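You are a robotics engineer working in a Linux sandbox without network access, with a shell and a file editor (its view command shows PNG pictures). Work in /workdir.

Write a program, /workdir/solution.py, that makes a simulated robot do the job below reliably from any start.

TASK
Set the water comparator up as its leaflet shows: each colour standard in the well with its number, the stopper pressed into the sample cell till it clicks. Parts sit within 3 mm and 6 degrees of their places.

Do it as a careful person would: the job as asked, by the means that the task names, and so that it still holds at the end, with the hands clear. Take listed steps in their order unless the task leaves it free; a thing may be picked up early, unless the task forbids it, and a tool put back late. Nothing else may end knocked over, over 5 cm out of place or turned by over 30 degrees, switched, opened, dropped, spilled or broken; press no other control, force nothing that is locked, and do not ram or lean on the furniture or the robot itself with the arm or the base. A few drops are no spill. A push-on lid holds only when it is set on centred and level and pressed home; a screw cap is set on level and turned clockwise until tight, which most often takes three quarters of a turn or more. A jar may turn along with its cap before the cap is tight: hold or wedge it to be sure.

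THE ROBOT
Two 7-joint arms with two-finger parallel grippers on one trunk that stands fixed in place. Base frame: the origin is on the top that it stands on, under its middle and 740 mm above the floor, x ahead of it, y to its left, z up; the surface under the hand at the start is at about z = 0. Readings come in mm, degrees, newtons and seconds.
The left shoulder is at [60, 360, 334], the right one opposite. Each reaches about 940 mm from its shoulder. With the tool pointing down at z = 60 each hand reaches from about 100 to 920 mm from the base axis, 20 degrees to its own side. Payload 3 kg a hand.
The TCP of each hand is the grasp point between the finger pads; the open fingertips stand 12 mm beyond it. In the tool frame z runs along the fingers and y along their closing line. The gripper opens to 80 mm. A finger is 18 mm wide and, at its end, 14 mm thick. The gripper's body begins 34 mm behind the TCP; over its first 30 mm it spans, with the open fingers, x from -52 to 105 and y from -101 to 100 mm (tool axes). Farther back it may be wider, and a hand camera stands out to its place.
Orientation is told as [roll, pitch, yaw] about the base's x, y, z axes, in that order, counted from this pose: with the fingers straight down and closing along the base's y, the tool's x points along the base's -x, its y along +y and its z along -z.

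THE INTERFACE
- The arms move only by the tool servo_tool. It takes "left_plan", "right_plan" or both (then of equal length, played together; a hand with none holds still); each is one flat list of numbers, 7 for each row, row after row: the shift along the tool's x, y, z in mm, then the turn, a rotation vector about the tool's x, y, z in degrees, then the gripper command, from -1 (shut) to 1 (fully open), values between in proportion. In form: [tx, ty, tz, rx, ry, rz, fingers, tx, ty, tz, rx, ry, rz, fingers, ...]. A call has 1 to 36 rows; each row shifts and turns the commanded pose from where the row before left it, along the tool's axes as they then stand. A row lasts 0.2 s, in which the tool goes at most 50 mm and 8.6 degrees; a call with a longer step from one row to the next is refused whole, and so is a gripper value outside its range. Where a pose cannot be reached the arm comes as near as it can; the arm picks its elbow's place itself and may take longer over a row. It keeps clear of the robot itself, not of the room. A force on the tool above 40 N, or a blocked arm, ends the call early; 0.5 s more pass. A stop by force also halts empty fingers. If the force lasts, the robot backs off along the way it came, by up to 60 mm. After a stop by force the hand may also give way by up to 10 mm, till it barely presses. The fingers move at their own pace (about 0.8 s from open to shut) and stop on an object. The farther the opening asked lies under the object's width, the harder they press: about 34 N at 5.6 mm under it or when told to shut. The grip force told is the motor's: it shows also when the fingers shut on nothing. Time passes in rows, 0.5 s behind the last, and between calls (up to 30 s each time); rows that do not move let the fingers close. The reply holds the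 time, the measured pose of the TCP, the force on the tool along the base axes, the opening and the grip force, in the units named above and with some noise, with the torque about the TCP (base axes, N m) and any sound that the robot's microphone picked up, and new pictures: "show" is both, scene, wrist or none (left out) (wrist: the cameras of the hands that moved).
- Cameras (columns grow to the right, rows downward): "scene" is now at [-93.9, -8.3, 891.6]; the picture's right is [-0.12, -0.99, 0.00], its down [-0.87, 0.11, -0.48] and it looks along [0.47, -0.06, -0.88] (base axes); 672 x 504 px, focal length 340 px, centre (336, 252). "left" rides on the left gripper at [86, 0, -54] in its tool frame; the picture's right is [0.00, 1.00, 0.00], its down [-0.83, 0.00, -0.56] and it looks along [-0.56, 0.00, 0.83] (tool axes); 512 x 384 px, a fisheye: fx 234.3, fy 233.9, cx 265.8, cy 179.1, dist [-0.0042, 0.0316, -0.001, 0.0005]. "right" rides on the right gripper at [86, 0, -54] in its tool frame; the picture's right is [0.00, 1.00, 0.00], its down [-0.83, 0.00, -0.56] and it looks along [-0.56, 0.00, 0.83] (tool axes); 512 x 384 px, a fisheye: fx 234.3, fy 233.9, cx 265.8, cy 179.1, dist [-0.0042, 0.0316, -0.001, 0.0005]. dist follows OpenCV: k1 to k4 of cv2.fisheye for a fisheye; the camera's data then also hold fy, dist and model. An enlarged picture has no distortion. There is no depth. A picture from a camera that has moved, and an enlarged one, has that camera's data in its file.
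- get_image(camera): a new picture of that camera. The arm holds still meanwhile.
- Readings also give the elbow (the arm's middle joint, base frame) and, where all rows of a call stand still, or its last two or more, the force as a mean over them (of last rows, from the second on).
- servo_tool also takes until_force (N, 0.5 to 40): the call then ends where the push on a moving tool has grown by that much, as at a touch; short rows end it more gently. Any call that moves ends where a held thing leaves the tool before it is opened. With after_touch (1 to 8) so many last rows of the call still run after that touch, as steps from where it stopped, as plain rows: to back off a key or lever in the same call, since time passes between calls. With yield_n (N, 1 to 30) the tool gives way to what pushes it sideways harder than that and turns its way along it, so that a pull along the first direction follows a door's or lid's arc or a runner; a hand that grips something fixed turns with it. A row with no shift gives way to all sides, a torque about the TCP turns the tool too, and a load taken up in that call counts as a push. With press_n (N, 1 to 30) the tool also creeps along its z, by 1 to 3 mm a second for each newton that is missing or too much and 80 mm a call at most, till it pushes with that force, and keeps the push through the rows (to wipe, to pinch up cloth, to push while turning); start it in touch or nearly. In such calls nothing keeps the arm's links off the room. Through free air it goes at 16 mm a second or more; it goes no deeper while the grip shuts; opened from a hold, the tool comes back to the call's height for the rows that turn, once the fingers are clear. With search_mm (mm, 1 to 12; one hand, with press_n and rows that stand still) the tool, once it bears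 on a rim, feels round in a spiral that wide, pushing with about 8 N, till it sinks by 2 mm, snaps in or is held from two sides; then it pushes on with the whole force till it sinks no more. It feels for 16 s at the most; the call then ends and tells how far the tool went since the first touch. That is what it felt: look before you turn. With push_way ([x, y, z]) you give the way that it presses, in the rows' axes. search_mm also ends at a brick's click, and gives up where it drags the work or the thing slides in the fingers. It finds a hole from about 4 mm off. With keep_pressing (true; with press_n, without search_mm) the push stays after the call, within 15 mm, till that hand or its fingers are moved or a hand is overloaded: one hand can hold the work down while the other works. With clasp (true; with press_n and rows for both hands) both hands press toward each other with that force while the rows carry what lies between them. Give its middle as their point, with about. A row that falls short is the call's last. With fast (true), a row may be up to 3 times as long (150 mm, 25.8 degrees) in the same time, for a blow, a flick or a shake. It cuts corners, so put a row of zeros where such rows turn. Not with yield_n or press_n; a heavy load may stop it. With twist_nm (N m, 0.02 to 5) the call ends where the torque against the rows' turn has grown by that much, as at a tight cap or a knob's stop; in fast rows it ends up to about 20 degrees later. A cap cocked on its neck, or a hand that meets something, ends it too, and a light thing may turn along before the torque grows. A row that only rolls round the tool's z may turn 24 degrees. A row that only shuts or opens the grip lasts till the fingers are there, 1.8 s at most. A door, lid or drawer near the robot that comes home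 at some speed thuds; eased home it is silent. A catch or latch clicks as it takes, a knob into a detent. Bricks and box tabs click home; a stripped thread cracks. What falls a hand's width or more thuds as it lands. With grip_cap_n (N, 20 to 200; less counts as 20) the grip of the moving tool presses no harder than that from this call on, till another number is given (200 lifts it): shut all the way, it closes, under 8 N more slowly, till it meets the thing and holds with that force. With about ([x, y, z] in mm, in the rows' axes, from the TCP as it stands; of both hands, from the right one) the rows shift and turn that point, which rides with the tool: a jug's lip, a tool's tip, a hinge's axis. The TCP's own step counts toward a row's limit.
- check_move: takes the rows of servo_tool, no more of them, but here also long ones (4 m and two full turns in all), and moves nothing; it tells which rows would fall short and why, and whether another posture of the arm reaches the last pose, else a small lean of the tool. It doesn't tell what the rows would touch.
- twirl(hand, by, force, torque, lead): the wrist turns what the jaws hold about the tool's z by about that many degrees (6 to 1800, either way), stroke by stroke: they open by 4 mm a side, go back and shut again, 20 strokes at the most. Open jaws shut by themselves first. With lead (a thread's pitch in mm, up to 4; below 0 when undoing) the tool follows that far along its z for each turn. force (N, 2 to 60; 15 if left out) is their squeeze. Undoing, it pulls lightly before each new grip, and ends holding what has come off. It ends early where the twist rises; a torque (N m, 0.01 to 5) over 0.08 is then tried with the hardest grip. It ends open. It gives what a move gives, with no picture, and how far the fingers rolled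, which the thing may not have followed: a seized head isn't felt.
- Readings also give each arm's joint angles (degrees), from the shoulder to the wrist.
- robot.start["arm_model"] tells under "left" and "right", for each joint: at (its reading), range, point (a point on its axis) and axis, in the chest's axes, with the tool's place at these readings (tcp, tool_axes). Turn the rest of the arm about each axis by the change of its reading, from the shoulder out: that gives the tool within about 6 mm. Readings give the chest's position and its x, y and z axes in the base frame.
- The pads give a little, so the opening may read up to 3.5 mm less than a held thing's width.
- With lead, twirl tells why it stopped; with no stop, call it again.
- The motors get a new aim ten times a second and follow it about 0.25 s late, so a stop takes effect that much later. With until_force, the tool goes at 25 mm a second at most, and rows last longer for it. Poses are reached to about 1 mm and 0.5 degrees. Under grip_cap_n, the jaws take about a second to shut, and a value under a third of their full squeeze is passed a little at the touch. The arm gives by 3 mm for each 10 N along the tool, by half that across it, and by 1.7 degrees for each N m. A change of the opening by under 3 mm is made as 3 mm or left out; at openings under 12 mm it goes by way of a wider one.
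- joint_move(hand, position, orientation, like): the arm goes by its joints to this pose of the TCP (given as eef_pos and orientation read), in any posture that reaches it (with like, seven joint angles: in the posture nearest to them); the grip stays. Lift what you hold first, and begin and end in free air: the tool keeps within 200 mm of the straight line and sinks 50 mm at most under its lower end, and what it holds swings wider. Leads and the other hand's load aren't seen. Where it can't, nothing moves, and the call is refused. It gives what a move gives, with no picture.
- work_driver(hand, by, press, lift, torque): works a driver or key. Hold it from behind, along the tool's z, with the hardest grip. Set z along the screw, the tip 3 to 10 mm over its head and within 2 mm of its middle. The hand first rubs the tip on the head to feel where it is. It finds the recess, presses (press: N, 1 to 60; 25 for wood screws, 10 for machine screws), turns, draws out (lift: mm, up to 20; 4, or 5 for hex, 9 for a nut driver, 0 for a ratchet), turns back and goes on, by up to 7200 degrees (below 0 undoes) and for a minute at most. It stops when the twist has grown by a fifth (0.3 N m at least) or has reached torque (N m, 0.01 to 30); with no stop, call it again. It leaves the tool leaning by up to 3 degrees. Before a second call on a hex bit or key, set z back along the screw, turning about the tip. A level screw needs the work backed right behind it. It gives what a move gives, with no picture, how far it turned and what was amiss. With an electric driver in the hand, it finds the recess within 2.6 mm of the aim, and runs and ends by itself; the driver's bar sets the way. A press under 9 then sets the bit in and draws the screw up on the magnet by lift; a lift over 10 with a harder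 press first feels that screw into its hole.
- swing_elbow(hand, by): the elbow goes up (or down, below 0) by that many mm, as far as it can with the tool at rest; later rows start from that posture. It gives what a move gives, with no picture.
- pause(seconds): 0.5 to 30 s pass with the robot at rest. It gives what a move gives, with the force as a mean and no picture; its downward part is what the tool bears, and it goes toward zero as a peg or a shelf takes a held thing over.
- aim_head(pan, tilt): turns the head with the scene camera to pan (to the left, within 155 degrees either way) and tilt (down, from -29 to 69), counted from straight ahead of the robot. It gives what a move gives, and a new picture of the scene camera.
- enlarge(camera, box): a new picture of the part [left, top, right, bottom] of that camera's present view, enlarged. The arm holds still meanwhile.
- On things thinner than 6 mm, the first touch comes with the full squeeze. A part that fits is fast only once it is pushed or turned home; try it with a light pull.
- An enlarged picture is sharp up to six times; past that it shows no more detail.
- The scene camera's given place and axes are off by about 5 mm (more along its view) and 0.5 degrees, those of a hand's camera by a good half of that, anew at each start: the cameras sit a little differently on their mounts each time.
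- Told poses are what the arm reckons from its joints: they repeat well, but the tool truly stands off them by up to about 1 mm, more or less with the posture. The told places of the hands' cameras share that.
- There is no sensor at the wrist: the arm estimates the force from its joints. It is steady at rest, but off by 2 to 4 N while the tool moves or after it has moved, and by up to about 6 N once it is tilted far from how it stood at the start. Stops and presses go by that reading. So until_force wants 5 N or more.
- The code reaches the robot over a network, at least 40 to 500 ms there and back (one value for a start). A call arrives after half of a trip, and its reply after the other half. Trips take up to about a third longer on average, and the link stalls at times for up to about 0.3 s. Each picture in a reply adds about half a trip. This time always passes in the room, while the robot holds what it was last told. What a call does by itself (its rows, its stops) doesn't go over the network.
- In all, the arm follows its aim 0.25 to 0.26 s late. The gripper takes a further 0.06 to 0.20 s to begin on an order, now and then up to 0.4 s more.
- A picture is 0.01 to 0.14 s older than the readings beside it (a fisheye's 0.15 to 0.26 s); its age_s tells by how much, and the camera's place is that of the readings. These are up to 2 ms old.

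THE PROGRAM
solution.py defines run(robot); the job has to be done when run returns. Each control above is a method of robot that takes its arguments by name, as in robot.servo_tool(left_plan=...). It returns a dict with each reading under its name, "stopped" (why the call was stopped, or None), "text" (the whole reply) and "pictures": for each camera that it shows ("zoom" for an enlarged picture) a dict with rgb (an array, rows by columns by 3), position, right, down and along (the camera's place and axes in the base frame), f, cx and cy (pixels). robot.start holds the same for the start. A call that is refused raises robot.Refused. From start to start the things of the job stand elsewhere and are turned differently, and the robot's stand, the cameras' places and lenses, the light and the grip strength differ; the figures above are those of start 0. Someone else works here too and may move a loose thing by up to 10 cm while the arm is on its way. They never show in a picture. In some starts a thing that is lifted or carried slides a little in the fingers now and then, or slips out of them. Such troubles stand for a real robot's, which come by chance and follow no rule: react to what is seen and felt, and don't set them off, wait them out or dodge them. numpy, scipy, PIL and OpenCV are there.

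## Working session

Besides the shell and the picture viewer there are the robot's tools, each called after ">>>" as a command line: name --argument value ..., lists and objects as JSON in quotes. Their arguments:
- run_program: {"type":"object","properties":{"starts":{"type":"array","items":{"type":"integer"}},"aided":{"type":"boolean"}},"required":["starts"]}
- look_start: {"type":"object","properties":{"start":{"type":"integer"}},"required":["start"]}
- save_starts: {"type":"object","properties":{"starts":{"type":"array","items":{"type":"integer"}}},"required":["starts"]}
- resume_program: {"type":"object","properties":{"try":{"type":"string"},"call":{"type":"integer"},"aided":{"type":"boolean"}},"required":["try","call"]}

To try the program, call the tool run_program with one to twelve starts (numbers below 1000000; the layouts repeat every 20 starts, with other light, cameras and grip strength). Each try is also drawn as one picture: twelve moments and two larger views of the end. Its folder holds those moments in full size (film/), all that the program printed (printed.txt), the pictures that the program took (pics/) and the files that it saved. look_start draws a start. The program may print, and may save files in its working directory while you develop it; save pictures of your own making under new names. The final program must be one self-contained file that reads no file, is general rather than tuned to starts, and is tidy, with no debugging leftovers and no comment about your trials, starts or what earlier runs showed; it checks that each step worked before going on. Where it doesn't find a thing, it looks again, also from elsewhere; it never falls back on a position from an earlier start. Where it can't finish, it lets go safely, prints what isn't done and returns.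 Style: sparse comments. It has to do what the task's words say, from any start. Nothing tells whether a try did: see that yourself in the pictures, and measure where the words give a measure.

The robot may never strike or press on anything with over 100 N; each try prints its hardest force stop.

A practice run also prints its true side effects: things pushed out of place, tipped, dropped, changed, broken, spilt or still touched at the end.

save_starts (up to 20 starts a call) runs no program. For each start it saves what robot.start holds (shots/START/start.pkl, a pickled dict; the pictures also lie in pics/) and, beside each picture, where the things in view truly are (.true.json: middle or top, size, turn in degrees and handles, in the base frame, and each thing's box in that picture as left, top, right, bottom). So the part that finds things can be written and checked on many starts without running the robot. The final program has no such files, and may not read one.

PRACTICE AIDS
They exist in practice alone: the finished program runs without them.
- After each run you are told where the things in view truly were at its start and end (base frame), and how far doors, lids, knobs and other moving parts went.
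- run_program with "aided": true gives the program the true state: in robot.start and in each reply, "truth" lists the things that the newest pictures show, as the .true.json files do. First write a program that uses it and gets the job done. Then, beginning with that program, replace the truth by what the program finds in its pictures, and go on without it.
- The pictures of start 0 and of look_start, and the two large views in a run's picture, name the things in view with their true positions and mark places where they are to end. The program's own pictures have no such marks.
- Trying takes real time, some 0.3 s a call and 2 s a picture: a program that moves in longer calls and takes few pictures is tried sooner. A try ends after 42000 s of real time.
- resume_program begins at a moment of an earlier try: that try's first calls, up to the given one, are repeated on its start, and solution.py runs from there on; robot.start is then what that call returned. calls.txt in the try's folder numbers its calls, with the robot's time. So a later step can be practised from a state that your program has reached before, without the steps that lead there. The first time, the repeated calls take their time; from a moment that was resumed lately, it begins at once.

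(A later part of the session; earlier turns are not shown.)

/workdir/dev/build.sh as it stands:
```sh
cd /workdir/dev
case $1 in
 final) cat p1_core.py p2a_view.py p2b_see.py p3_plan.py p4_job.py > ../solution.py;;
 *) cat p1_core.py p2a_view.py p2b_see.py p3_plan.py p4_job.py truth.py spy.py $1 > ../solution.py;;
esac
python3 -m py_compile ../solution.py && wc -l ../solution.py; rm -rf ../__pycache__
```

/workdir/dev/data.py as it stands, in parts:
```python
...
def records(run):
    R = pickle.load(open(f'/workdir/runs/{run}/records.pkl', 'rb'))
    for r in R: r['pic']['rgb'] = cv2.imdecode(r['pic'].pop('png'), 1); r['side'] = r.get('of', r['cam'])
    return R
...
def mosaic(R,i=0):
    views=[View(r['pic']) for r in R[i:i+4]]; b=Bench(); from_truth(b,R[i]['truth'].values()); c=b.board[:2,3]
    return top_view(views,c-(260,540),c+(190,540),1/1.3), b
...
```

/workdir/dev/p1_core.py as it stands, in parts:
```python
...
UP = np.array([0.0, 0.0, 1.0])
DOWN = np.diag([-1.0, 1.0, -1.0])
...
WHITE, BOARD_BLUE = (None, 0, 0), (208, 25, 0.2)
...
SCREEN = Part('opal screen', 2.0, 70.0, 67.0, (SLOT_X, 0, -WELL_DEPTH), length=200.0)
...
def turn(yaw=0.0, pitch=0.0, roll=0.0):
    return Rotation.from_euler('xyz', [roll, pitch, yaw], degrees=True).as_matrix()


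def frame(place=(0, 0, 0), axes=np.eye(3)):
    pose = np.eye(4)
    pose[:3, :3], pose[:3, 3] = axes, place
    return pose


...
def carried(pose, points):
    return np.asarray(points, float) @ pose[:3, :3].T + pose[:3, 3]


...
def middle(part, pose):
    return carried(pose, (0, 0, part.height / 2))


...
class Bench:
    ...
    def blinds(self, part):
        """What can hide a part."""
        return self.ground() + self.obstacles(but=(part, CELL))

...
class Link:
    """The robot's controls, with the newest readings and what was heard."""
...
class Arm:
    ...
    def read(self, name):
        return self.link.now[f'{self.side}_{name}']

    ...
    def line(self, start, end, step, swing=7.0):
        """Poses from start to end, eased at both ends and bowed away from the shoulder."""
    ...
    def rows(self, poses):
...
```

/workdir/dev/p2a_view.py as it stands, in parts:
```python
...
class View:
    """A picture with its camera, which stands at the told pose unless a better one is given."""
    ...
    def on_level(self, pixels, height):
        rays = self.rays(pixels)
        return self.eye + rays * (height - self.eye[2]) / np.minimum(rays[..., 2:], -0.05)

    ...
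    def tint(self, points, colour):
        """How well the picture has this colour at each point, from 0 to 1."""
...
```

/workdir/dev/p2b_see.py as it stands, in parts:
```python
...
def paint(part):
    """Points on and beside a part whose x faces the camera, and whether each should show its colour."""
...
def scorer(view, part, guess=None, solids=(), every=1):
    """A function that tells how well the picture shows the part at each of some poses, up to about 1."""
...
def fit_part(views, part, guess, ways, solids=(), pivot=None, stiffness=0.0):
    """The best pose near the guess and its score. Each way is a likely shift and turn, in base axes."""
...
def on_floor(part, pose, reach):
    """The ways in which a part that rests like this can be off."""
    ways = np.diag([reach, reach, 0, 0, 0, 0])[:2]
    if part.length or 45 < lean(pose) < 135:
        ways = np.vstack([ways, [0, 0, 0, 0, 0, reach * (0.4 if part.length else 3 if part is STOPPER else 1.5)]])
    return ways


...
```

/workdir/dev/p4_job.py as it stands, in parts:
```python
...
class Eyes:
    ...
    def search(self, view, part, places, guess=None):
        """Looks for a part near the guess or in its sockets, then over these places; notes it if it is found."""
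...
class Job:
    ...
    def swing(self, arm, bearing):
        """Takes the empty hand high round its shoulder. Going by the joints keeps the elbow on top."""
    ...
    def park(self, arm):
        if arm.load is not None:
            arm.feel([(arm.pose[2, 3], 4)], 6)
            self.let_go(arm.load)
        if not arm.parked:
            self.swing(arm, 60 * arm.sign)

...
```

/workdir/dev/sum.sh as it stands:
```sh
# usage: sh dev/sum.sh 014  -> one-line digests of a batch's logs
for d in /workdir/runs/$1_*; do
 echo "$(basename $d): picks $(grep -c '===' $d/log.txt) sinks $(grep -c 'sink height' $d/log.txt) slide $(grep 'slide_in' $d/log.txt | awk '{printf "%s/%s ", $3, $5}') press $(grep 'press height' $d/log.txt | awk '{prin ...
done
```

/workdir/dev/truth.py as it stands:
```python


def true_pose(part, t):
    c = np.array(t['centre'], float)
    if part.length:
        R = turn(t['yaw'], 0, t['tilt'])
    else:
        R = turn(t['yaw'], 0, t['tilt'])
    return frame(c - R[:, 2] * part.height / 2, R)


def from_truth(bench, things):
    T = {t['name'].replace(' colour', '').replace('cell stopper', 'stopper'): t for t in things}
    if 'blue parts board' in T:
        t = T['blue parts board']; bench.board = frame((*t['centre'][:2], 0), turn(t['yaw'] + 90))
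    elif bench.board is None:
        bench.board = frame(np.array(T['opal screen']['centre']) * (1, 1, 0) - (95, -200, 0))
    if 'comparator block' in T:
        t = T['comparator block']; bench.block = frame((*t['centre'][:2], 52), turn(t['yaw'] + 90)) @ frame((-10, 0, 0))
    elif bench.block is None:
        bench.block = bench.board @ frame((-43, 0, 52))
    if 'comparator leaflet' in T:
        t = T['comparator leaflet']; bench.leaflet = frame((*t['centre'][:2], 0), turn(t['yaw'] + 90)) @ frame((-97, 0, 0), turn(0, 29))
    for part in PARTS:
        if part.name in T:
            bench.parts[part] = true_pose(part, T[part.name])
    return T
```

>>> run_program --starts '[6,10,13,7,8,9,19,11]' --aided true

```text
start 6: the program ran to its end; ended at 711 s after 281 calls; force stops 0; side effects: none; picture: runs/014_start6/film.png
truly, at the start (base frame, mm): orange colour standard middle [317.0, 147.0, 49.0], turned -90.0 degrees; yellow colour standard middle [242.0, 195.0, 49.0], turned -90.0 degrees; green colour standard middle [317.0, 99.0, 49.0], turned -90.0 degrees; teal colour standard middle [242.0, 99.0, 49.0], turned -90.0 degrees; blue colour standard middle [317.0, 195.0, 49.0], turned -90.0 degrees; purple colour standard middle [242.0, 147.0, 49.0], turned -90.0 degrees; sample cell middle [265.0, -323.0, 43.0], turned -164.0 degrees; opal screen middle [392.0, -300.0, 47.0], turned -90.0 degrees; cell stopper middle [280.0, -438.0, 22.0], turned -54.0 degrees; comparator leaflet middle [568.0, -81.0, 133.0], turned -86.0 degrees
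truly, at the end (base frame, mm): orange colour standard middle [254.0, 16.0, 61.0], turned -89.0 degrees; yellow colour standard middle [254.0, -21.0, 61.0], turned -90.0 degrees; green colour standard middle [254.0, -58.0, 61.0], turned -90.0 degrees; teal colour standard middle [254.0, -142.0, 61.0], turned -90.0 degrees; blue colour standard middle [254.0, -179.0, 61.0], turned -90.0 degrees; purple colour standard middle [254.0, -216.0, 61.0], turned -90.0 degrees; sample cell middle [254.0, -100.0, 55.0], turned -30.0 degrees; opal screen middle [344.0, -210.0, 14.0], turned -91.0 degrees; cell stopper middle [254.0, -100.0, 88.0], turned 21.0 degrees; folded blue t-shirt middle [140.0, 781.0, 29.0], turned -89.0 degrees; blue work t-shirt middle [305.0, 468.0, 44.0], its own corners (two of the hem, then the upper outer ends) [[399.0, 477.0, 5.0], [294.0, 448.0, 2.0], [385.0, 597.0, 12.0], [374.0, 408.0, 1.0]], the middle of its top edge [194.0, 500.0, 5.0], 12% lying open
neither hand can take the opal screen; looking again
neither hand can take the opal screen; looking again
neither hand can take the opal screen; looking again
neither hand can take the opal screen; looking again
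neither hand can take the opal screen; looking again
neither hand can take the opal screen; looking again
neither hand can take the opal screen; looking again
not done: opal screen

start 10: the program ran to its end; ended at 406 s after 181 calls; force stops 0; side effects: none; picture: runs/014_start10/film.png
truly, at the start (base frame, mm): orange colour standard middle [367.0, 347.0, 49.0], turned -90.0 degrees; yellow colour standard middle [292.0, 395.0, 49.0], turned -90.0 degrees; green colour standard middle [367.0, 299.0, 49.0], turned -90.0 degrees; teal colour standard middle [292.0, 299.0, 49.0], turned -90.0 degrees; blue colour standard middle [367.0, 395.0, 49.0], turned -90.0 degrees; purple colour standard middle [292.0, 347.0, 49.0], turned -90.0 degrees; sample cell middle [236.0, -130.0, 43.0], turned 103.0 degrees; opal screen middle [442.0, -100.0, 47.0], turned -90.0 degrees; cell stopper middle [393.0, -209.0, 22.0], turned -7.0 degrees; comparator leaflet middle [612.0, 71.0, 133.0], turned -85.0 degrees; comparator block middle [314.0, 100.0, 32.0], turned -90.0 degrees; blue parts board middle [347.0, 100.0, 18.0], turned -90.0 degrees; blue work t-shirt middle [355.0, 668.0, 44.0], its own corners (two of the hem, then the upper outer ends) [[449.0, 677.0, 5.0], [344.0, 648.0, 2.0], [435.0, 797.0, 12.0], [424.0, 608.0, 1.0]], the middle of its top edge [244.0, 700.0, 5.0], 12% lying open
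truly, at the end (base frame, mm): orange colour standard middle [304.0, 216.0, 61.0], turned -90.0 degrees; yellow colour standard middle [304.0, 179.0, 61.0], turned -91.0 degrees; green colour standard middle [304.0, 142.0, 61.0], turned -90.0 degrees; teal colour standard middle [304.0, 58.0, 61.0], turned -90.0 degrees; blue colour standard middle [304.0, 21.0, 61.0], turned -90.0 degrees; purple colour standard middle [304.0, -16.0, 61.0], turned -90.0 degrees; sample cell middle [304.0, 100.0, 55.0], turned 103.0 degrees; opal screen middle [345.0, 101.0, 59.0], turned -90.0 degrees; cell stopper middle [304.0, 100.0, 88.0], turned 85.0 degrees; blue work t-shirt middle [355.0, 668.0, 44.0], its own corners (two of the hem, then the upper outer ends) [[449.0, 677.0, 5.0], [344.0, 648.0, 2.0], [435.0, 797.0, 12.0], [424.0, 608.0, 1.0]], the middle of its top edge [244.0, 700.0, 5.0], 12% lying open; folded blue t-shirt middle [190.0, 981.0, 29.0], turned -89.0 degrees; folded blue t-shirt middle [207.0, 986.0, 9.0], turned -91.0 degrees
the comparator is set up

start 13: the program ran to its end; ended at 467 s after 192 calls; force stops 0; side effects: none; picture: runs/014_start13/film.png
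truly, at the start (base frame, mm): orange colour standard middle [367.0, 247.0, 49.0], turned -90.0 degrees; yellow colour standard middle [292.0, 295.0, 49.0], turned -90.0 degrees; green colour standard middle [367.0, 199.0, 49.0], turned -90.0 degrees; teal colour standard middle [292.0, 199.0, 49.0], turned -90.0 degrees; blue colour standard middle [367.0, 295.0, 49.0], turned -90.0 degrees; purple colour standard middle [292.0, 247.0, 49.0], turned -90.0 degrees; sample cell middle [173.0, -112.0, 12.0], turned 95.0 degrees; opal screen middle [442.0, -200.0, 47.0], turned -90.0 degrees; cell stopper middle [358.0, -326.0, 22.0], turned 91.0 degrees; comparator leaflet middle [622.0, 85.0, 133.0], turned -93.0 degrees
truly, at the end (base frame, mm): orange colour standard middle [304.0, 116.0, 61.0], turned -91.0 degrees; yellow colour standard middle [304.0, 79.0, 61.0], turned -90.0 degrees; green colour standard middle [304.0, 42.0, 61.0], turned -90.0 degrees; teal colour standard middle [304.0, -42.0, 61.0], turned -90.0 degrees; blue colour standard middle [304.0, -79.0, 61.0], turned -90.0 degrees; purple colour standard middle [304.0, -116.0, 61.0], turned -90.0 degrees; sample cell middle [304.0, 0.0, 55.0], turned -127.0 degrees; opal screen middle [345.0, -1.0, 59.0], turned -90.0 degrees; cell stopper middle [304.0, 0.0, 88.0], turned 91.0 degrees; blue work t-shirt middle [355.0, 567.0, 44.0], its own corners (two of the hem, then the upper outer ends) [[450.0, 577.0, 5.0], [345.0, 548.0, 2.0], [435.0, 697.0, 12.0], [425.0, 508.0, 1.0]], the middle of its top edge [244.0, 600.0, 5.0], 12% lying open; folded blue t-shirt middle [191.0, 881.0, 29.0], turned -89.0 degrees; folded blue t-shirt middle [208.0, 886.0, 9.0], turned -91.0 degrees
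the comparator is set up

start 7: the program ran to its end; ended at 410 s after 209 calls; force stops 0; side effects: none; picture: runs/014_start7/film.png
truly, at the start (base frame, mm): orange colour standard middle [367.0, 297.0, 49.0], turned -90.0 degrees; yellow colour standard middle [292.0, 345.0, 49.0], turned -90.0 degrees; green colour standard middle [367.0, 249.0, 49.0], turned -90.0 degrees; teal colour standard middle [292.0, 249.0, 49.0], turned -90.0 degrees; blue colour standard middle [367.0, 345.0, 49.0], turned -90.0 degrees; purple colour standard middle [292.0, 297.0, 49.0], turned -90.0 degrees; sample cell middle [259.0, -291.0, 43.0], turned 26.0 degrees; opal screen middle [442.0, -150.0, 47.0], turned -90.0 degrees; cell stopper middle [403.0, -223.0, 22.0], turned -8.0 degrees; comparator leaflet middle [602.0, 95.0, 133.0], turned -93.0 degrees; blue parts board middle [347.0, 50.0, 18.0], turned -90.0 degrees; blue work t-shirt middle [355.0, 617.0, 44.0], its own corners (two of the hem, then the upper outer ends) [[450.0, 627.0, 5.0], [345.0, 598.0, 2.0], [435.0, 747.0, 12.0], [425.0, 558.0, 1.0]], the middle of its top edge [244.0, 650.0, 5.0], 12% lying open; comparator block middle [314.0, 50.0, 32.0], turned -90.0 degrees
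truly, at the end (base frame, mm): orange colour standard middle [304.0, 166.0, 61.0], turned -90.0 degrees; yellow colour standard middle [304.0, 129.0, 61.0], turned -90.0 degrees; green colour standard middle [304.0, 92.0, 61.0], turned -89.0 degrees; teal colour standard middle [304.0, 8.0, 61.0], turned -90.0 degrees; blue colour standard middle [304.0, -29.0, 61.0], turned -74.0 degrees; purple colour standard middle [304.0, -66.0, 61.0], turned -91.0 degrees; sample cell middle [304.0, 50.0, 55.0], turned 40.0 degrees; opal screen middle [345.0, 51.0, 59.0], turned -90.0 degrees; cell stopper middle [304.0, 50.0, 88.0], turned 141.0 degrees; blue work t-shirt middle [355.0, 617.0, 44.0], its own corners (two of the hem, then the upper outer ends) [[450.0, 627.0, 5.0], [345.0, 598.0, 2.0], [435.0, 747.0, 12.0], [425.0, 558.0, 1.0]], the middle of its top edge [244.0, 650.0, 5.0], 12% lying open; folded blue t-shirt middle [191.0, 931.0, 29.0], turned -89.0 degrees; folded blue t-shirt middle [208.0, 936.0, 9.0], turned -91.0 degrees
the right arm fell short
the right arm fell short
the right arm fell short
the right arm fell short
the right arm fell short
the right arm fell short
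the blue standard slipped out of the fingers; looking again
the comparator is set up

start 8: the program ran to its end; ended at 365 s after 165 calls; force stops 0; side effects: none; picture: runs/014_start8/film.png
truly, at the start (base frame, mm): orange colour standard middle [367.0, 247.0, 49.0], turned -90.0 degrees; yellow colour standard middle [292.0, 295.0, 49.0], turned -90.0 degrees; green colour standard middle [367.0, 199.0, 49.0], turned -90.0 degrees; teal colour standard middle [292.0, 199.0, 49.0], turned -90.0 degrees; blue colour standard middle [367.0, 295.0, 49.0], turned -90.0 degrees; purple colour standard middle [292.0, 247.0, 49.0], turned -90.0 degrees; sample cell middle [227.0, -284.0, 43.0], turned 148.0 degrees; opal screen middle [442.0, -200.0, 47.0], turned -90.0 degrees; cell stopper middle [331.0, -337.0, 22.0], turned -146.0 degrees; comparator leaflet middle [616.0, -35.0, 133.0], turned -88.0 degrees; blue parts board middle [347.0, 0.0, 18.0], turned -90.0 degrees; comparator block middle [314.0, 0.0, 32.0], turned -90.0 degrees; blue work t-shirt middle [355.0, 567.0, 44.0], its own corners (two of the hem, then the upper outer ends) [[450.0, 577.0, 5.0], [345.0, 548.0, 2.0], [435.0, 697.0, 12.0], [425.0, 508.0, 1.0]], the middle of its top edge [244.0, 600.0, 5.0], 12% lying open
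truly, at the end (base frame, mm): orange colour standard middle [304.0, 116.0, 61.0], turned -90.0 degrees; yellow colour standard middle [304.0, 79.0, 61.0], turned -90.0 degrees; green colour standard middle [304.0, 42.0, 61.0], turned -90.0 degrees; teal colour standard middle [304.0, -42.0, 61.0], turned -90.0 degrees; blue colour standard middle [304.0, -79.0, 61.0], turned -89.0 degrees; purple colour standard middle [304.0, -116.0, 61.0], turned -89.0 degrees; sample cell middle [304.0, 0.0, 55.0], turned -92.0 degrees; opal screen middle [345.0, -1.0, 59.0], turned -90.0 degrees; cell stopper middle [304.0, 0.0, 88.0], turned -146.0 degrees; blue work t-shirt middle [355.0, 567.0, 44.0], its own corners (two of the hem, then the upper outer ends) [[450.0, 577.0, 5.0], [345.0, 548.0, 2.0], [435.0, 697.0, 12.0], [425.0, 508.0, 1.0]], the middle of its top edge [244.0, 600.0, 5.0], 12% lying open; folded blue t-shirt middle [191.0, 881.0, 29.0], turned -89.0 degrees; folded blue t-shirt middle [208.0, 886.0, 9.0], turned -91.0 degrees
the comparator is set up

start 9: the program ran to its end; ended at 1707 s after 1126 calls; force stops 0; side effects: none; picture: runs/014_start9/film.png
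truly, at the start (base frame, mm): orange colour standard middle [367.0, 247.0, 49.0], turned -90.0 degrees; yellow colour standard middle [292.0, 295.0, 49.0], turned -90.0 degrees; green colour standard middle [367.0, 199.0, 49.0], turned -90.0 degrees; teal colour standard middle [292.0, 199.0, 49.0], turned -90.0 degrees; blue colour standard middle [367.0, 295.0, 49.0], turned -90.0 degrees; purple colour standard middle [292.0, 247.0, 49.0], turned -90.0 degrees; sample cell middle [282.0, -349.0, 43.0], turned -40.0 degrees; opal screen middle [442.0, -200.0, 47.0], turned -90.0 degrees; cell stopper middle [373.0, -325.0, 22.0], turned 137.0 degrees; comparator leaflet middle [598.0, -70.0, 133.0], turned -92.0 degrees; blue parts board middle [347.0, 0.0, 18.0], turned -90.0 degrees; comparator block middle [314.0, 0.0, 32.0], turned -90.0 degrees; blue work t-shirt middle [355.0, 567.0, 44.0], its own corners (two of the hem, then the upper outer ends) [[450.0, 577.0, 5.0], [345.0, 548.0, 2.0], [435.0, 697.0, 12.0], [425.0, 508.0, 1.0]], the middle of its top edge [244.0, 600.0, 5.0], 12% lying open
truly, at the end (base frame, mm): orange colour standard middle [304.0, 116.0, 61.0], turned -90.0 degrees; yellow colour standard middle [304.0, 79.0, 61.0], turned -90.0 degrees; green colour standard middle [304.0, 42.0, 61.0], turned -90.0 degrees; teal colour standard middle [304.0, -42.0, 61.0], turned -90.0 degrees; blue colour standard middle [304.0, -79.0, 61.0], turned -90.0 degrees; purple colour standard middle [304.0, -116.0, 61.0], turned -95.0 degrees; sample cell middle [282.0, -349.0, 43.0], turned -40.0 degrees; opal screen middle [345.0, -1.0, 59.0], turned -90.0 degrees; cell stopper middle [373.0, -325.0, 22.0], turned 137.0 degrees; blue work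 t-shirt middle [355.0, 567.0, 44.0], its own corners (two of the hem, then the upper outer ends) [[450.0, 577.0, 5.0], [345.0, 548.0, 2.0], [435.0, 697.0, 12.0], [425.0, 508.0, 1.0]], the middle of its top edge [244.0, 600.0, 5.0], 12% lying open; folded blue t-shirt middle [191.0, 881.0, 29.0], turned -89.0 degrees
neither hand can take the sample cell; looking again
neither hand can take the sample cell; looking again
neither hand can take the sample cell; looking again
neither hand can take the sample cell; looking again
neither hand can take the sample cell; looking again
neither hand can take the sample cell; looking again
neither hand can take the sample cell; looking again
not done: sample cell, stopper

start 19: the program ran to its end; ended at 332 s after 167 calls; force stops 0; side effects: none; picture: runs/014_start19/film.png
truly, at the start (base frame, mm): orange colour standard middle [367.0, 197.0, 49.0], turned -90.0 degrees; yellow colour standard middle [292.0, 245.0, 49.0], turned -90.0 degrees; green colour standard middle [367.0, 149.0, 49.0], turned -90.0 degrees; teal colour standard middle [292.0, 149.0, 49.0], turned -90.0 degrees; blue colour standard middle [367.0, 245.0, 49.0], turned -90.0 degrees; purple colour standard middle [292.0, 197.0, 49.0], turned -90.0 degrees; sample cell middle [319.0, -415.0, 31.0], turned 120.0 degrees; opal screen middle [442.0, -250.0, 47.0], turned -90.0 degrees; cell stopper middle [393.0, -368.0, 22.0], turned 121.0 degrees; comparator leaflet middle [626.0, -62.0, 133.0], turned -92.0 degrees; blue parts board middle [347.0, -50.0, 18.0], turned -90.0 degrees; comparator block middle [314.0, -50.0, 32.0], turned -90.0 degrees
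truly, at the end (base frame, mm): orange colour standard middle [304.0, 67.0, 61.0], turned -90.0 degrees; yellow colour standard middle [304.0, 29.0, 61.0], turned -91.0 degrees; green colour standard middle [304.0, -8.0, 61.0], turned -90.0 degrees; teal colour standard middle [304.0, -92.0, 61.0], turned -89.0 degrees; blue colour standard middle [304.0, -129.0, 61.0], turned -71.0 degrees; purple colour standard middle [304.0, -166.0, 61.0], turned -108.0 degrees; sample cell middle [304.0, -50.0, 55.0], turned -151.0 degrees; opal screen middle [345.0, -50.0, 59.0], turned -90.0 degrees; cell stopper middle [304.0, -50.0, 88.0], turned 120.0 degrees; folded blue t-shirt middle [190.0, 831.0, 29.0], turned -89.0 degrees; blue work t-shirt middle [355.0, 518.0, 44.0], its own corners (two of the hem, then the upper outer ends) [[449.0, 527.0, 5.0], [344.0, 498.0, 2.0], [435.0, 647.0, 12.0], [424.0, 458.0, 1.0]], the middle of its top edge [244.0, 550.0, 5.0], 12% lying open
the comparator is set up

start 11: the program ran to its end; ended at 375 s after 183 calls; force stops 1, the hardest at 41 N; side effects: none; picture: runs/014_start11/film.png
truly, at the start (base frame, mm): orange colour standard middle [367.0, 247.0, 49.0], turned -90.0 degrees; yellow colour standard middle [292.0, 295.0, 49.0], turned -90.0 degrees; green colour standard middle [367.0, 199.0, 49.0], turned -90.0 degrees; teal colour standard middle [292.0, 199.0, 49.0], turned -90.0 degrees; blue colour standard middle [367.0, 295.0, 49.0], turned -90.0 degrees; purple colour standard middle [292.0, 247.0, 49.0], turned -90.0 degrees; sample cell middle [228.0, -141.0, 43.0], turned -142.0 degrees; opal screen middle [442.0, -200.0, 47.0], turned -90.0 degrees; cell stopper middle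 [381.0, -334.0, 22.0], turned 60.0 degrees; comparator leaflet middle [614.0, 5.0, 133.0], turned -86.0 degrees; blue work t-shirt middle [355.0, 567.0, 44.0], its own corners (two of the hem, then the upper outer ends) [[450.0, 577.0, 5.0], [345.0, 548.0, 2.0], [435.0, 697.0, 12.0], [425.0, 508.0, 1.0]], the middle of its top edge [244.0, 600.0, 5.0], 12% lying open; comparator block middle [314.0, 0.0, 32.0], turned -90.0 degrees; blue parts board middle [347.0, 0.0, 18.0], turned -90.0 degrees
truly, at the end (base frame, mm): orange colour standard middle [304.0, 116.0, 61.0], turned -89.0 degrees; yellow colour standard middle [304.0, 79.0, 61.0], turned -74.0 degrees; green colour standard middle [304.0, 42.0, 61.0], turned -90.0 degrees; teal colour standard middle [304.0, -42.0, 61.0], turned -90.0 degrees; blue colour standard middle [304.0, -79.0, 61.0], turned -89.0 degrees; purple colour standard middle [304.0, -116.0, 61.0], turned -89.0 degrees; sample cell middle [304.0, 0.0, 55.0], turned -125.0 degrees; opal screen middle [345.0, -1.0, 59.0], turned -90.0 degrees; cell stopper middle [304.0, 0.0, 88.0], turned 59.0 degrees; blue work t-shirt middle [355.0, 567.0, 44.0], its own corners (two of the hem, then the upper outer ends) [[450.0, 577.0, 5.0], [345.0, 548.0, 2.0], [435.0, 697.0, 12.0], [425.0, 508.0, 1.0]], the middle of its top edge [244.0, 600.0, 5.0], 12% lying open; folded blue t-shirt middle [191.0, 881.0, 29.0], turned -89.0 degrees; folded blue t-shirt middle [208.0, 886.0, 9.0], turned -91.0 degrees
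the sample cell slipped out of the fingers; looking again
the comparator is set up
```

```bash
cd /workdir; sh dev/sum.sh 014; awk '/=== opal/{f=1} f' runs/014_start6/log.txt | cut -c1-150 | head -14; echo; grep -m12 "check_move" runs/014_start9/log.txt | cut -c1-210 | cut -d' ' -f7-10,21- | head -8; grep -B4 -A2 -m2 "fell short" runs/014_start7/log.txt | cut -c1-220
```

```text
014_start10: picks 9 sinks 7 slide True/0.5  press -3.3  short 7 search 0 limit 0 push 0 j3 8 |  1 the comparator is set up;
014_start11: picks 10 sinks 7 slide True/1.4  press -0.3  short 0 search 0 limit 1 push 0 j3 4 |  1 the comparator is set up; 1 the sample cell slipped out of the fingers; looking again;
014_start13: picks 11 sinks 7 slide True/0.5  press -1.5  short 5 search 0 limit 0 push 0 j3 4 |  1 the comparator is set up;
014_start19: picks 9 sinks 7 slide True/0.5  press -1.6  short 7 search 0 limit 0 push 0 j3 1 |  1 the comparator is set up;
014_start6: picks 9 sinks 7 slide  press -0.2  short 1 search 1 limit 0 push 0 j3 3 |  26 neither hand can take the opal screen; looking again; 1 not done: opal screen; 1 the opal screen slipped out of the fingers; looking again;
014_start7: picks 11 sinks 7 slide True/0.5  press -1.6  short 3 search 0 limit 0 push 0 j3 9 |  1 the blue standard slipped out of the fingers; looking again; 1 the comparator is set up; 6 the right arm fell short; 1 the right arm fell short; looking again;
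014_start8: picks 9 sinks 7 slide True/2.2  press -2.2  short 0 search 0 limit 0 push 0 j3 4 |  1 the comparator is set up;
014_start9: picks 7 sinks 7 slide True/5.1  press  short 756 search 0 limit 0 push 0 j3 4 |  27 neither hand can take the sample cell; looking again; 1 not done: sample cell, stopper;
  [41] choose === opal screen left [-90.   0.] > [-90.   0.] slack 18.0 to [ 292.8 -100.    58.4] lean 0 #149 
  [42] best opal screen n1 [ 391.  -300.6   47. ] lean 0 fit 1.13 err [-1.  -0.6  0. ] ax 0 
      #152 servo_tool 318.0 left [389.7, -299.5, 79.6] F [-0.2, 0.4, 1.3] w 23.3 
  [43] best opal screen n1 [ 390.7 -296.3   47. ] lean 0 fit 0.79 err [-1.3  3.7  0. ] ax 0 
      #156 servo_tool 324.1 left [322.3, -174.5, 131.3] F [-1.0, -0.7, -0.2] w 0.0 ['stopped in row 9 (left hand): the held thing left the tool; the c
the opal screen slipped out of the fingers; looking again
  [48] overview board [ 293.9 -103.6] block [ 253.6 -100.3   51.1] -0.01 
  [48] best opal screen n4 [ 385.5 -307.5   47. ] lean 0 fit 0.45 err [ 41.5 -97.5  33. ] ax 90 
  [48] best opal screen n8 [ 284.9 -552.3   35. ] lean 0 fit 0.70 err [ -59.1 -342.3   21. ] ax 90 
  [48] take_stock missing [] done 8 (9s)
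neither hand can take the opal screen; looking again
  [52] overview board [ 294.3 -103.5] block [ 253.6 -100.3   51.1] -0.01 
  [52] best opal screen n4 [ 385.6 -302.2   47. ] lean 0 fit 0.44 err [ 41.6 -92.2  33. ] ax 90 
  [52] best opal screen n8 [ 287.7 -549.7   35. ] lean 0 fit 0.69 err [ -56.3 -339.7   21. ] ax 90 

#21 check_move 30.0 left hand would fall short: row 1, 2, 3 (row 1: the arm would meet the other arm; short by 37.0 mm and 5.0 deg']
#22 check_move 30.0 left hand would fall short: row 1, 2, 3 (row 1: the arm would meet the other arm; short by 37.0 mm and 5.0 deg']
#23 check_move 30.0 left hand would fall short: row 4, 5, 6 (row 4: the arm would meet the other arm; short by 28.0 mm and 11.0 de']
#24 check_move 30.0 left hand would fall short: row 5, 6, 7 (row 5: the arm would meet the other arm; short by 24.0 mm and 15.0 de']
#25 check_move 30.0 left hand would fall short: row 4, 5, 6, 7 (row 4: the arm would meet the other arm; short by 28.0 mm and 12.0']
#26 check_move 30.0 left hand would fall short: row 5, 6, 7 (row 5: the arm would meet the other arm; short by 23.0 mm and 15.0 de']
#27 check_move 30.0 left hand would fall short: row 1, 3 (row 1: the arm would meet the other arm; short by 37.0 mm and 3.0 degree']
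#28 check_move 30.0 left hand would fall short: row 1 (row 1: the arm would meet the other arm; short by 12.0 mm and 1.0 degrees; ']
  [21] best yellow standard n1 [292.4 345.3  49. ] lean 0 fit 1.08 err [ 0.4  0.3 -0. ] ax 0 
      #72 servo_tool 153.9 right [292.6, 345.4, 80.1] F [-1.6, -0.1, 1.5] w 34.4 
  [22] best yellow standard n1 [292.2 344.9  49. ] lean 0 fit 1.02 err [ 0.2 -0.1 -0. ] ax 0 
      #76 servo_tool 159.1 right [292.4, 345.0, 118.5] F [-0.4, -0.4, -1.1] w 15.2 ['right hand out of reach, approached as far as the arm can: row 1 (row 1: the arm would meet the other arm; sho']
the right arm fell short; looking again
      #77 servo_tool 160.2 right [292.4, 345.0, 118.3] F [-0.5, -0.4, -1.2] w 15.2 ['right hand out of reach, approached as far as the arm can: row 2 (row 2: the arm would meet the other arm; sho']
the right arm fell short
      #78 servo_tool 161.2 right [292.4, 345.0, 118.4] F [-0.4, -0.4, -1.1] w 15.2 ['right hand out of reach, approached as far as the arm can: row 2 (row 2: the arm would meet the other arm; sho']
the right arm fell short
```

```bash
cd /workdir && cat > dev/x_bound.py <<'EOF'

import re
def _run(robot):
    job = Job(robot); L, R = job.arms
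    Link.__call__ = _call
    for a in job.arms: job.park(a)
    out = []
    for arm, other in ((L, R), (R, L)):
        job.swing(arm, -50 * arm.sign)
        for parkb in (60, 90, 120, 35):
            job.swing(other, parkb * other.sign)
            for phi in (-15, 15, 45):
                row = []
                for z, yaw, tilt in ((60, 0, 0), (150, 0, 0), (60, 90, 0), (60, 45, 0), (60, 0, 20), (150, 0, 20)):
                    d = turn(phi * arm.sign)[:, 0]
                    def P(r, zz=z):
                        Rt = Rotation.from_rotvec(np.cross(UP, d) * tilt, degrees=True).as_matrix()
                        return frame(other.shoulder * (1, 1, 0) + d * r + zz * UP, Rt @ turn(-yaw * arm.sign) @ DOWN)
                    rs = np.arange(330, 90, -10)
                    pre = arm.line(arm.pose, P(rs[0]), 400, 60)
                    t = job.link('check_move', **{arm.side + '_plan': arm.rows(pre + [P(r) for r in rs[1:]])})['text']
                    m = re.search(r'\(row (\d+): ([^;]*); short by ([\d.]+)', t)
                    k = int(m[1]) - len(pre) if m else None
                    row.append('ok' if m is None else f'{rs[k] if k >= 0 else "pre"}{"" if "other arm" in m[2] else "*" + m[2][:14]}')
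                print(arm.side, 'park', parkb, 'phi', phi, *row); sys.stdout.flush()
        job.swing(other, 60 * other.sign); job.swing(arm, 60 * arm.sign)
    print(other.read('joint angles'))
EOF
sh dev/build.sh x_bound.py
```

```text
1681 ../solution.py
```

>>> run_program --starts '[9]' --aided true

```text
start 9: the program ran to its end; ended at 98 s after 180 calls; force stops 0; side effects: none; picture: runs/015_start9/film.png
truly, at the start (base frame, mm): orange colour standard middle [367.0, 247.0, 49.0], turned -90.0 degrees; yellow colour standard middle [292.0, 295.0, 49.0], turned -90.0 degrees; green colour standard middle [367.0, 199.0, 49.0], turned -90.0 degrees; teal colour standard middle [292.0, 199.0, 49.0], turned -90.0 degrees; blue colour standard middle [367.0, 295.0, 49.0], turned -90.0 degrees; purple colour standard middle [292.0, 247.0, 49.0], turned -90.0 degrees; sample cell middle [282.0, -349.0, 43.0], turned -40.0 degrees; opal screen middle [442.0, -200.0, 47.0], turned -90.0 degrees; cell stopper middle [373.0, -325.0, 22.0], turned 137.0 degrees; comparator leaflet middle [598.0, -70.0, 133.0], turned -92.0 degrees; blue parts board middle [347.0, 0.0, 18.0], turned -90.0 degrees; comparator block middle [314.0, 0.0, 32.0], turned -90.0 degrees; blue work t-shirt middle [355.0, 567.0, 44.0], its own corners (two of the hem, then the upper outer ends) [[450.0, 577.0, 5.0], [345.0, 548.0, 2.0], [435.0, 697.0, 12.0], [425.0, 508.0, 1.0]], the middle of its top edge [244.0, 600.0, 5.0], 12% lying open
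truly, at the end (base frame, mm): orange colour standard middle [367.0, 247.0, 49.0], turned -90.0 degrees; yellow colour standard middle [292.0, 295.0, 49.0], turned -90.0 degrees; green colour standard middle [367.0, 199.0, 49.0], turned -90.0 degrees; teal colour standard middle [292.0, 199.0, 49.0], turned -90.0 degrees; blue colour standard middle [367.0, 295.0, 49.0], turned -90.0 degrees; purple colour standard middle [292.0, 247.0, 49.0], turned -90.0 degrees; sample cell middle [282.0, -349.0, 43.0], turned -40.0 degrees; opal screen middle [442.0, -200.0, 47.0], turned -90.0 degrees; cell stopper middle [373.0, -325.0, 22.0], turned 137.0 degrees; blue work t-shirt middle [355.0, 567.0, 44.0], its own corners (two of the hem, then the upper outer ends) [[450.0, 577.0, 5.0], [345.0, 548.0, 2.0], [435.0, 697.0, 12.0], [425.0, 508.0, 1.0]], the middle of its top edge [244.0, 600.0, 5.0], 12% lying open; folded blue t-shirt middle [191.0, 881.0, 29.0], turned -89.0 degrees
right park 90 phi 45 160*the arm would  160 160*the arm would  200*the arm would  140*the arm would  130*the arm would 
right park 120 phi -15 330*the arm is str 330*the arm is str 330*the arm is str 330*the arm is str pre*the arm is str pre*the arm is str
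right park 120 phi 15 210*the arm would  160 200*the arm would  180*the arm would  170*the arm would  120
right park 120 phi 45 160*the arm would  150 160*the arm would  200*the arm would  140*the arm would  130*the arm would 
right park 35 phi -15 330*the arm is str 330*the arm is str 330*the arm is str 330*the arm is str pre*the arm is str pre*the arm is str
right park 35 phi 15 220 220 210 190*the arm would  180 170
right park 35 phi 45 180 190 180 200*the arm would  150 130*the arm would 
[-59.3, -23.0, -0.7, 139.9, -0.2, 63.2, -0.1]
```

```bash
cd /workdir && cat runs/015_start9/log.txt | cut -c1-170
```

```text
left park 60 phi -15 330*the arm is str 330*the arm is str 330*the arm is str 330*the arm is str pre*the arm is str pre*the arm is str
left park 60 phi 15 220 220 200*the arm would  190*the arm would  170*the arm would  170
left park 60 phi 45 180 190 180 200*the arm would  140*the arm would  130*the arm would 
left park 90 phi -15 330*the arm is str 330*the arm is str 330*the arm is str 330*the arm is str pre*the arm is str pre*the arm is str
left park 90 phi 15 200*the arm would  190 200*the arm would  180 170 120
left park 90 phi 45 160*the arm would  160 160*the arm would  200*the arm would  140*the arm would  130*the arm would 
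left park 120 phi -15 330*the arm is str 330*the arm is str 330*the arm is str 330*the arm is str pre*the arm is str pre*the arm is str
left park 120 phi 15 200*the arm would  160 200*the arm would  180*the arm would  170*the arm would  120
left park 120 phi 45 160*the arm would  140 160*the arm would  200*the arm would  140*the arm would  130*the arm would 
left park 35 phi -15 330*the arm is str 330*the arm is str 330*the arm is str 330*the arm is str pre*the arm is str pre*the arm is str
left park 35 phi 15 220 220 210 190*the arm would  180 160
left park 35 phi 45 180 190 180 200*the arm would  140 130*the arm would 
right park 60 phi -15 330*the arm is str 330*the arm is str 330*the arm is str 330*the arm is str pre*the arm is str pre*the arm is str
right park 60 phi 15 210*the arm would  220 200*the arm would  190*the arm would  170*the arm would  170
right park 60 phi 45 180 190 180 200*the arm would  140*the arm would  130*the arm would 
right park 90 phi -15 330*the arm is str 330*the arm is str 330*the arm is str 330*the arm is str pre*the arm is str pre*the arm is str
right park 90 phi 15 200*the arm would  190 200*the arm would  180 180 120
right park 90 phi 45 160*the arm would  160 160*the arm would  200*the arm would  140*the arm would  130*the arm would 
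right park 120 phi -15 330*the arm is str 330*the arm is str 330*the arm is str 330*the arm is str pre*the arm is str pre*the arm is str
right park 120 phi 15 210*the arm would  160 200*the arm would  180*the arm would  170*the arm would  120
right park 120 phi 45 160*the arm would  150 160*the arm would  200*the arm would  140*the arm would  130*the arm would 
right park 35 phi -15 330*the arm is str 330*the arm is str 330*the arm is str 330*the arm is str pre*the arm is str pre*the arm is str
right park 35 phi 15 220 220 210 190*the arm would  180 170
right park 35 phi 45 180 190 180 200*the arm would  150 130*the arm would 
[-59.3, -23.0, -0.7, 139.9, -0.2, 63.2, -0.1]
```

```bash
cd /workdir
cat > dev/t19.py <<'EOF'
exec(open('/workdir/dev/data.py').read())
R=records('014_start6')
print([(i,r['cam']) for i,r in enumerate(R[43:50],43)])
v,b=mosaic(R,45)
a=np.clip(v.rgb,0,255).astype(np.uint8)[::-1,::-1]
w=R[45]['pic']['rgb']
a=cv2.resize(np.ascontiguousarray(a),(1200,int(a.shape[0]*1200/a.shape[1])))
w=np.pad(w,((0,0),(0,1200-w.shape[1]),(0,0)))
cv2.imwrite('/workdir/pics/a.png',np.vstack([a,w[40:440]])[...,::-1])
V=View(R[45]['pic'])
print(V.on_level([[20,250],[60,200],[100,160]],0))
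EOF
python3 dev/t19.py; grep -h clear_for runs/014_start7/log.txt runs/014_start8/log.txt | cut -c1-100 | head -8
```

```text
[(43, 'left'), (44, 'left'), (45, 'scene'), (46, 'zoom'), (47, 'zoom'), (48, 'zoom'), (49, 'scene')]
[[ 386.23 1040.11    0.  ]
 [ 591.24  994.28   -0.  ]
 [ 785.58  919.54    0.  ]]
  [12] clear_for j [-25.8, 11.1, 73.1, 150.2, -6.6, 37.5, 38.4] 
  [24] clear_for j [30.7, 80.4, 76.6, 70.9, -76.3, 81.1, 69.3] 
  [24] clear_for j [30.7, 80.4, 76.6, 70.9, -76.3, 81.1, 69.3] 
  [24] clear_for j [30.7, 80.4, 76.6, 70.9, -76.3, 81.1, 69.3] 
  [24] clear_for j [30.7, 80.4, 76.6, 70.9, -76.3, 81.1, 69.3] 
  [28] clear_for j [1.4, 37.9, 61.1, 122.4, -30.9, 48.0, 81.4] 
  [32] clear_for j [23.9, 16.3, 36.4, 134.3, -17.0, 33.5, 103.3] 
  [36] clear_for j [11.6, 5.5, 43.6, 148.6, -6.5, 27.8, 61.0] 
```

View /workdir/pics/a.png

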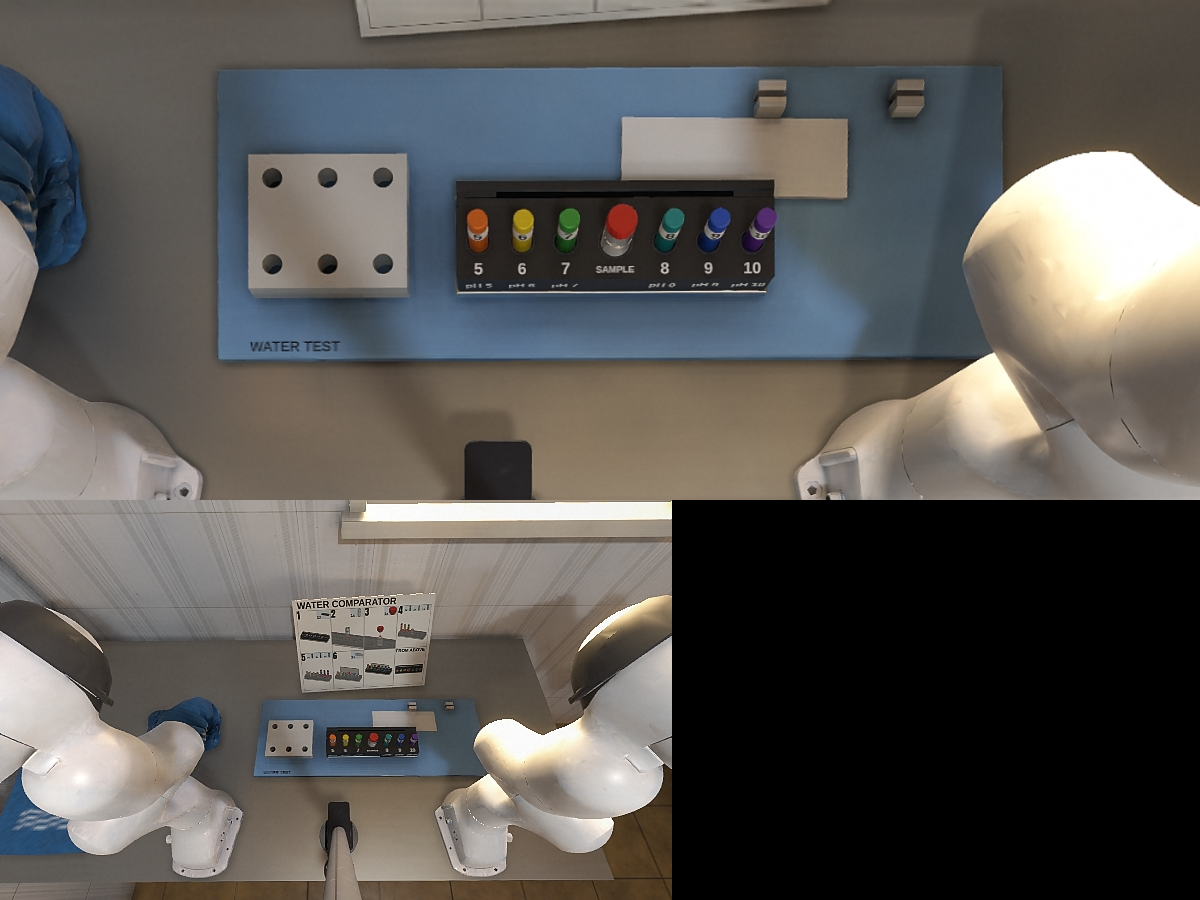

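```bash
cd /workdir && grep -H "left the tool" runs/01[0-4]*/log.txt | sed 's/runs.//; s/.log.txt: *//' | cut -c1-135; python3 - <<'EOF'
exec(open('/workdir/dev/data.py').read())
R=records('014_start6'); v,b=mosaic(R,45)
T=b.parts[SCREEN]; print(R[45]['truth']['opal screen'].keys(), T)
g=frame((344,-210,14),turn(90,0,90))@frame((0,0,-35))
p,f=fit_part([v],SCREEN,g,on_floor(SCREEN,g,3),b.blinds(SCREEN)); print(f, middle(SCREEN,p))
print(v.tint(carried(p,paint(SCREEN)[0]),WHITE).round(1))
print(scorer(v,SCREEN,every=3)(p[None],3))
EOF
```

```text
010_start10carry 30.3 [253.7, -70.3, 121.3] F [0.1, -0.3, -0.4] w 0.0  ['stopped in row 5 (left hand): the held thing left the tool; th
010_start6lift 83.2 [317.2, 146.7, 114.7] F [-2.1, 2.1, 0.1] w 0.0  ['stopped in row 6 (right hand): the held thing left the tool; the 
013_start0#119 servo_tool 301.8 right [292.8, 247.2, 115.0] F [-0.8, -0.5, -1.7] w 0.0 ['stopped in row 6 (right hand): the held thing 
013_start13#224 servo_tool 527.3 right [292.3, 246.9, 111.8] F [-1.7, 2.1, -1.3] w 0.0 ['stopped in row 6 (right hand): the held thing 
014_start11#28 servo_tool 47.7 left [245.7, -108.1, 119.4] F [-1.6, -0.8, -0.2] w 0.0 ['stopped in row 4 (left hand): the held thing le
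014_start6#156 servo_tool 324.1 left [322.3, -174.5, 131.3] F [-1.0, -0.7, -0.2] w 0.0 ['stopped in row 9 (left hand): the held thing l
014_start7#145 servo_tool 280.3 right [367.7, 344.8, 112.8] F [-0.3, -1.0, 0.4] w 0.0 ['stopped in row 6 (right hand): the held thing l
dict_keys(['name', 'centre', 'size', 'yaw', 'tilt', 'foot_top_z']) [[  -0.02    0.     -1.    378.99]
 [  -1.      0.      0.02 -210.61]
 [   0.      1.      0.     14.  ]
 [   0.      0.      0.      1.  ]]
0.9071864686986223 [ 337.28 -217.29   14.  ]
[1.  0.  1.  0.  0.  1.  0.  0.  1.  0.  1.  1.  0.  1.  1.  0.  1.  1.  1.  1.  0.  1.  1.  0.2 0.9 0.3 0.  0.5 1.  0.3 0.  0.9 0.  0.  0.4 0.2 0.1 0.4]
[0.67]
```

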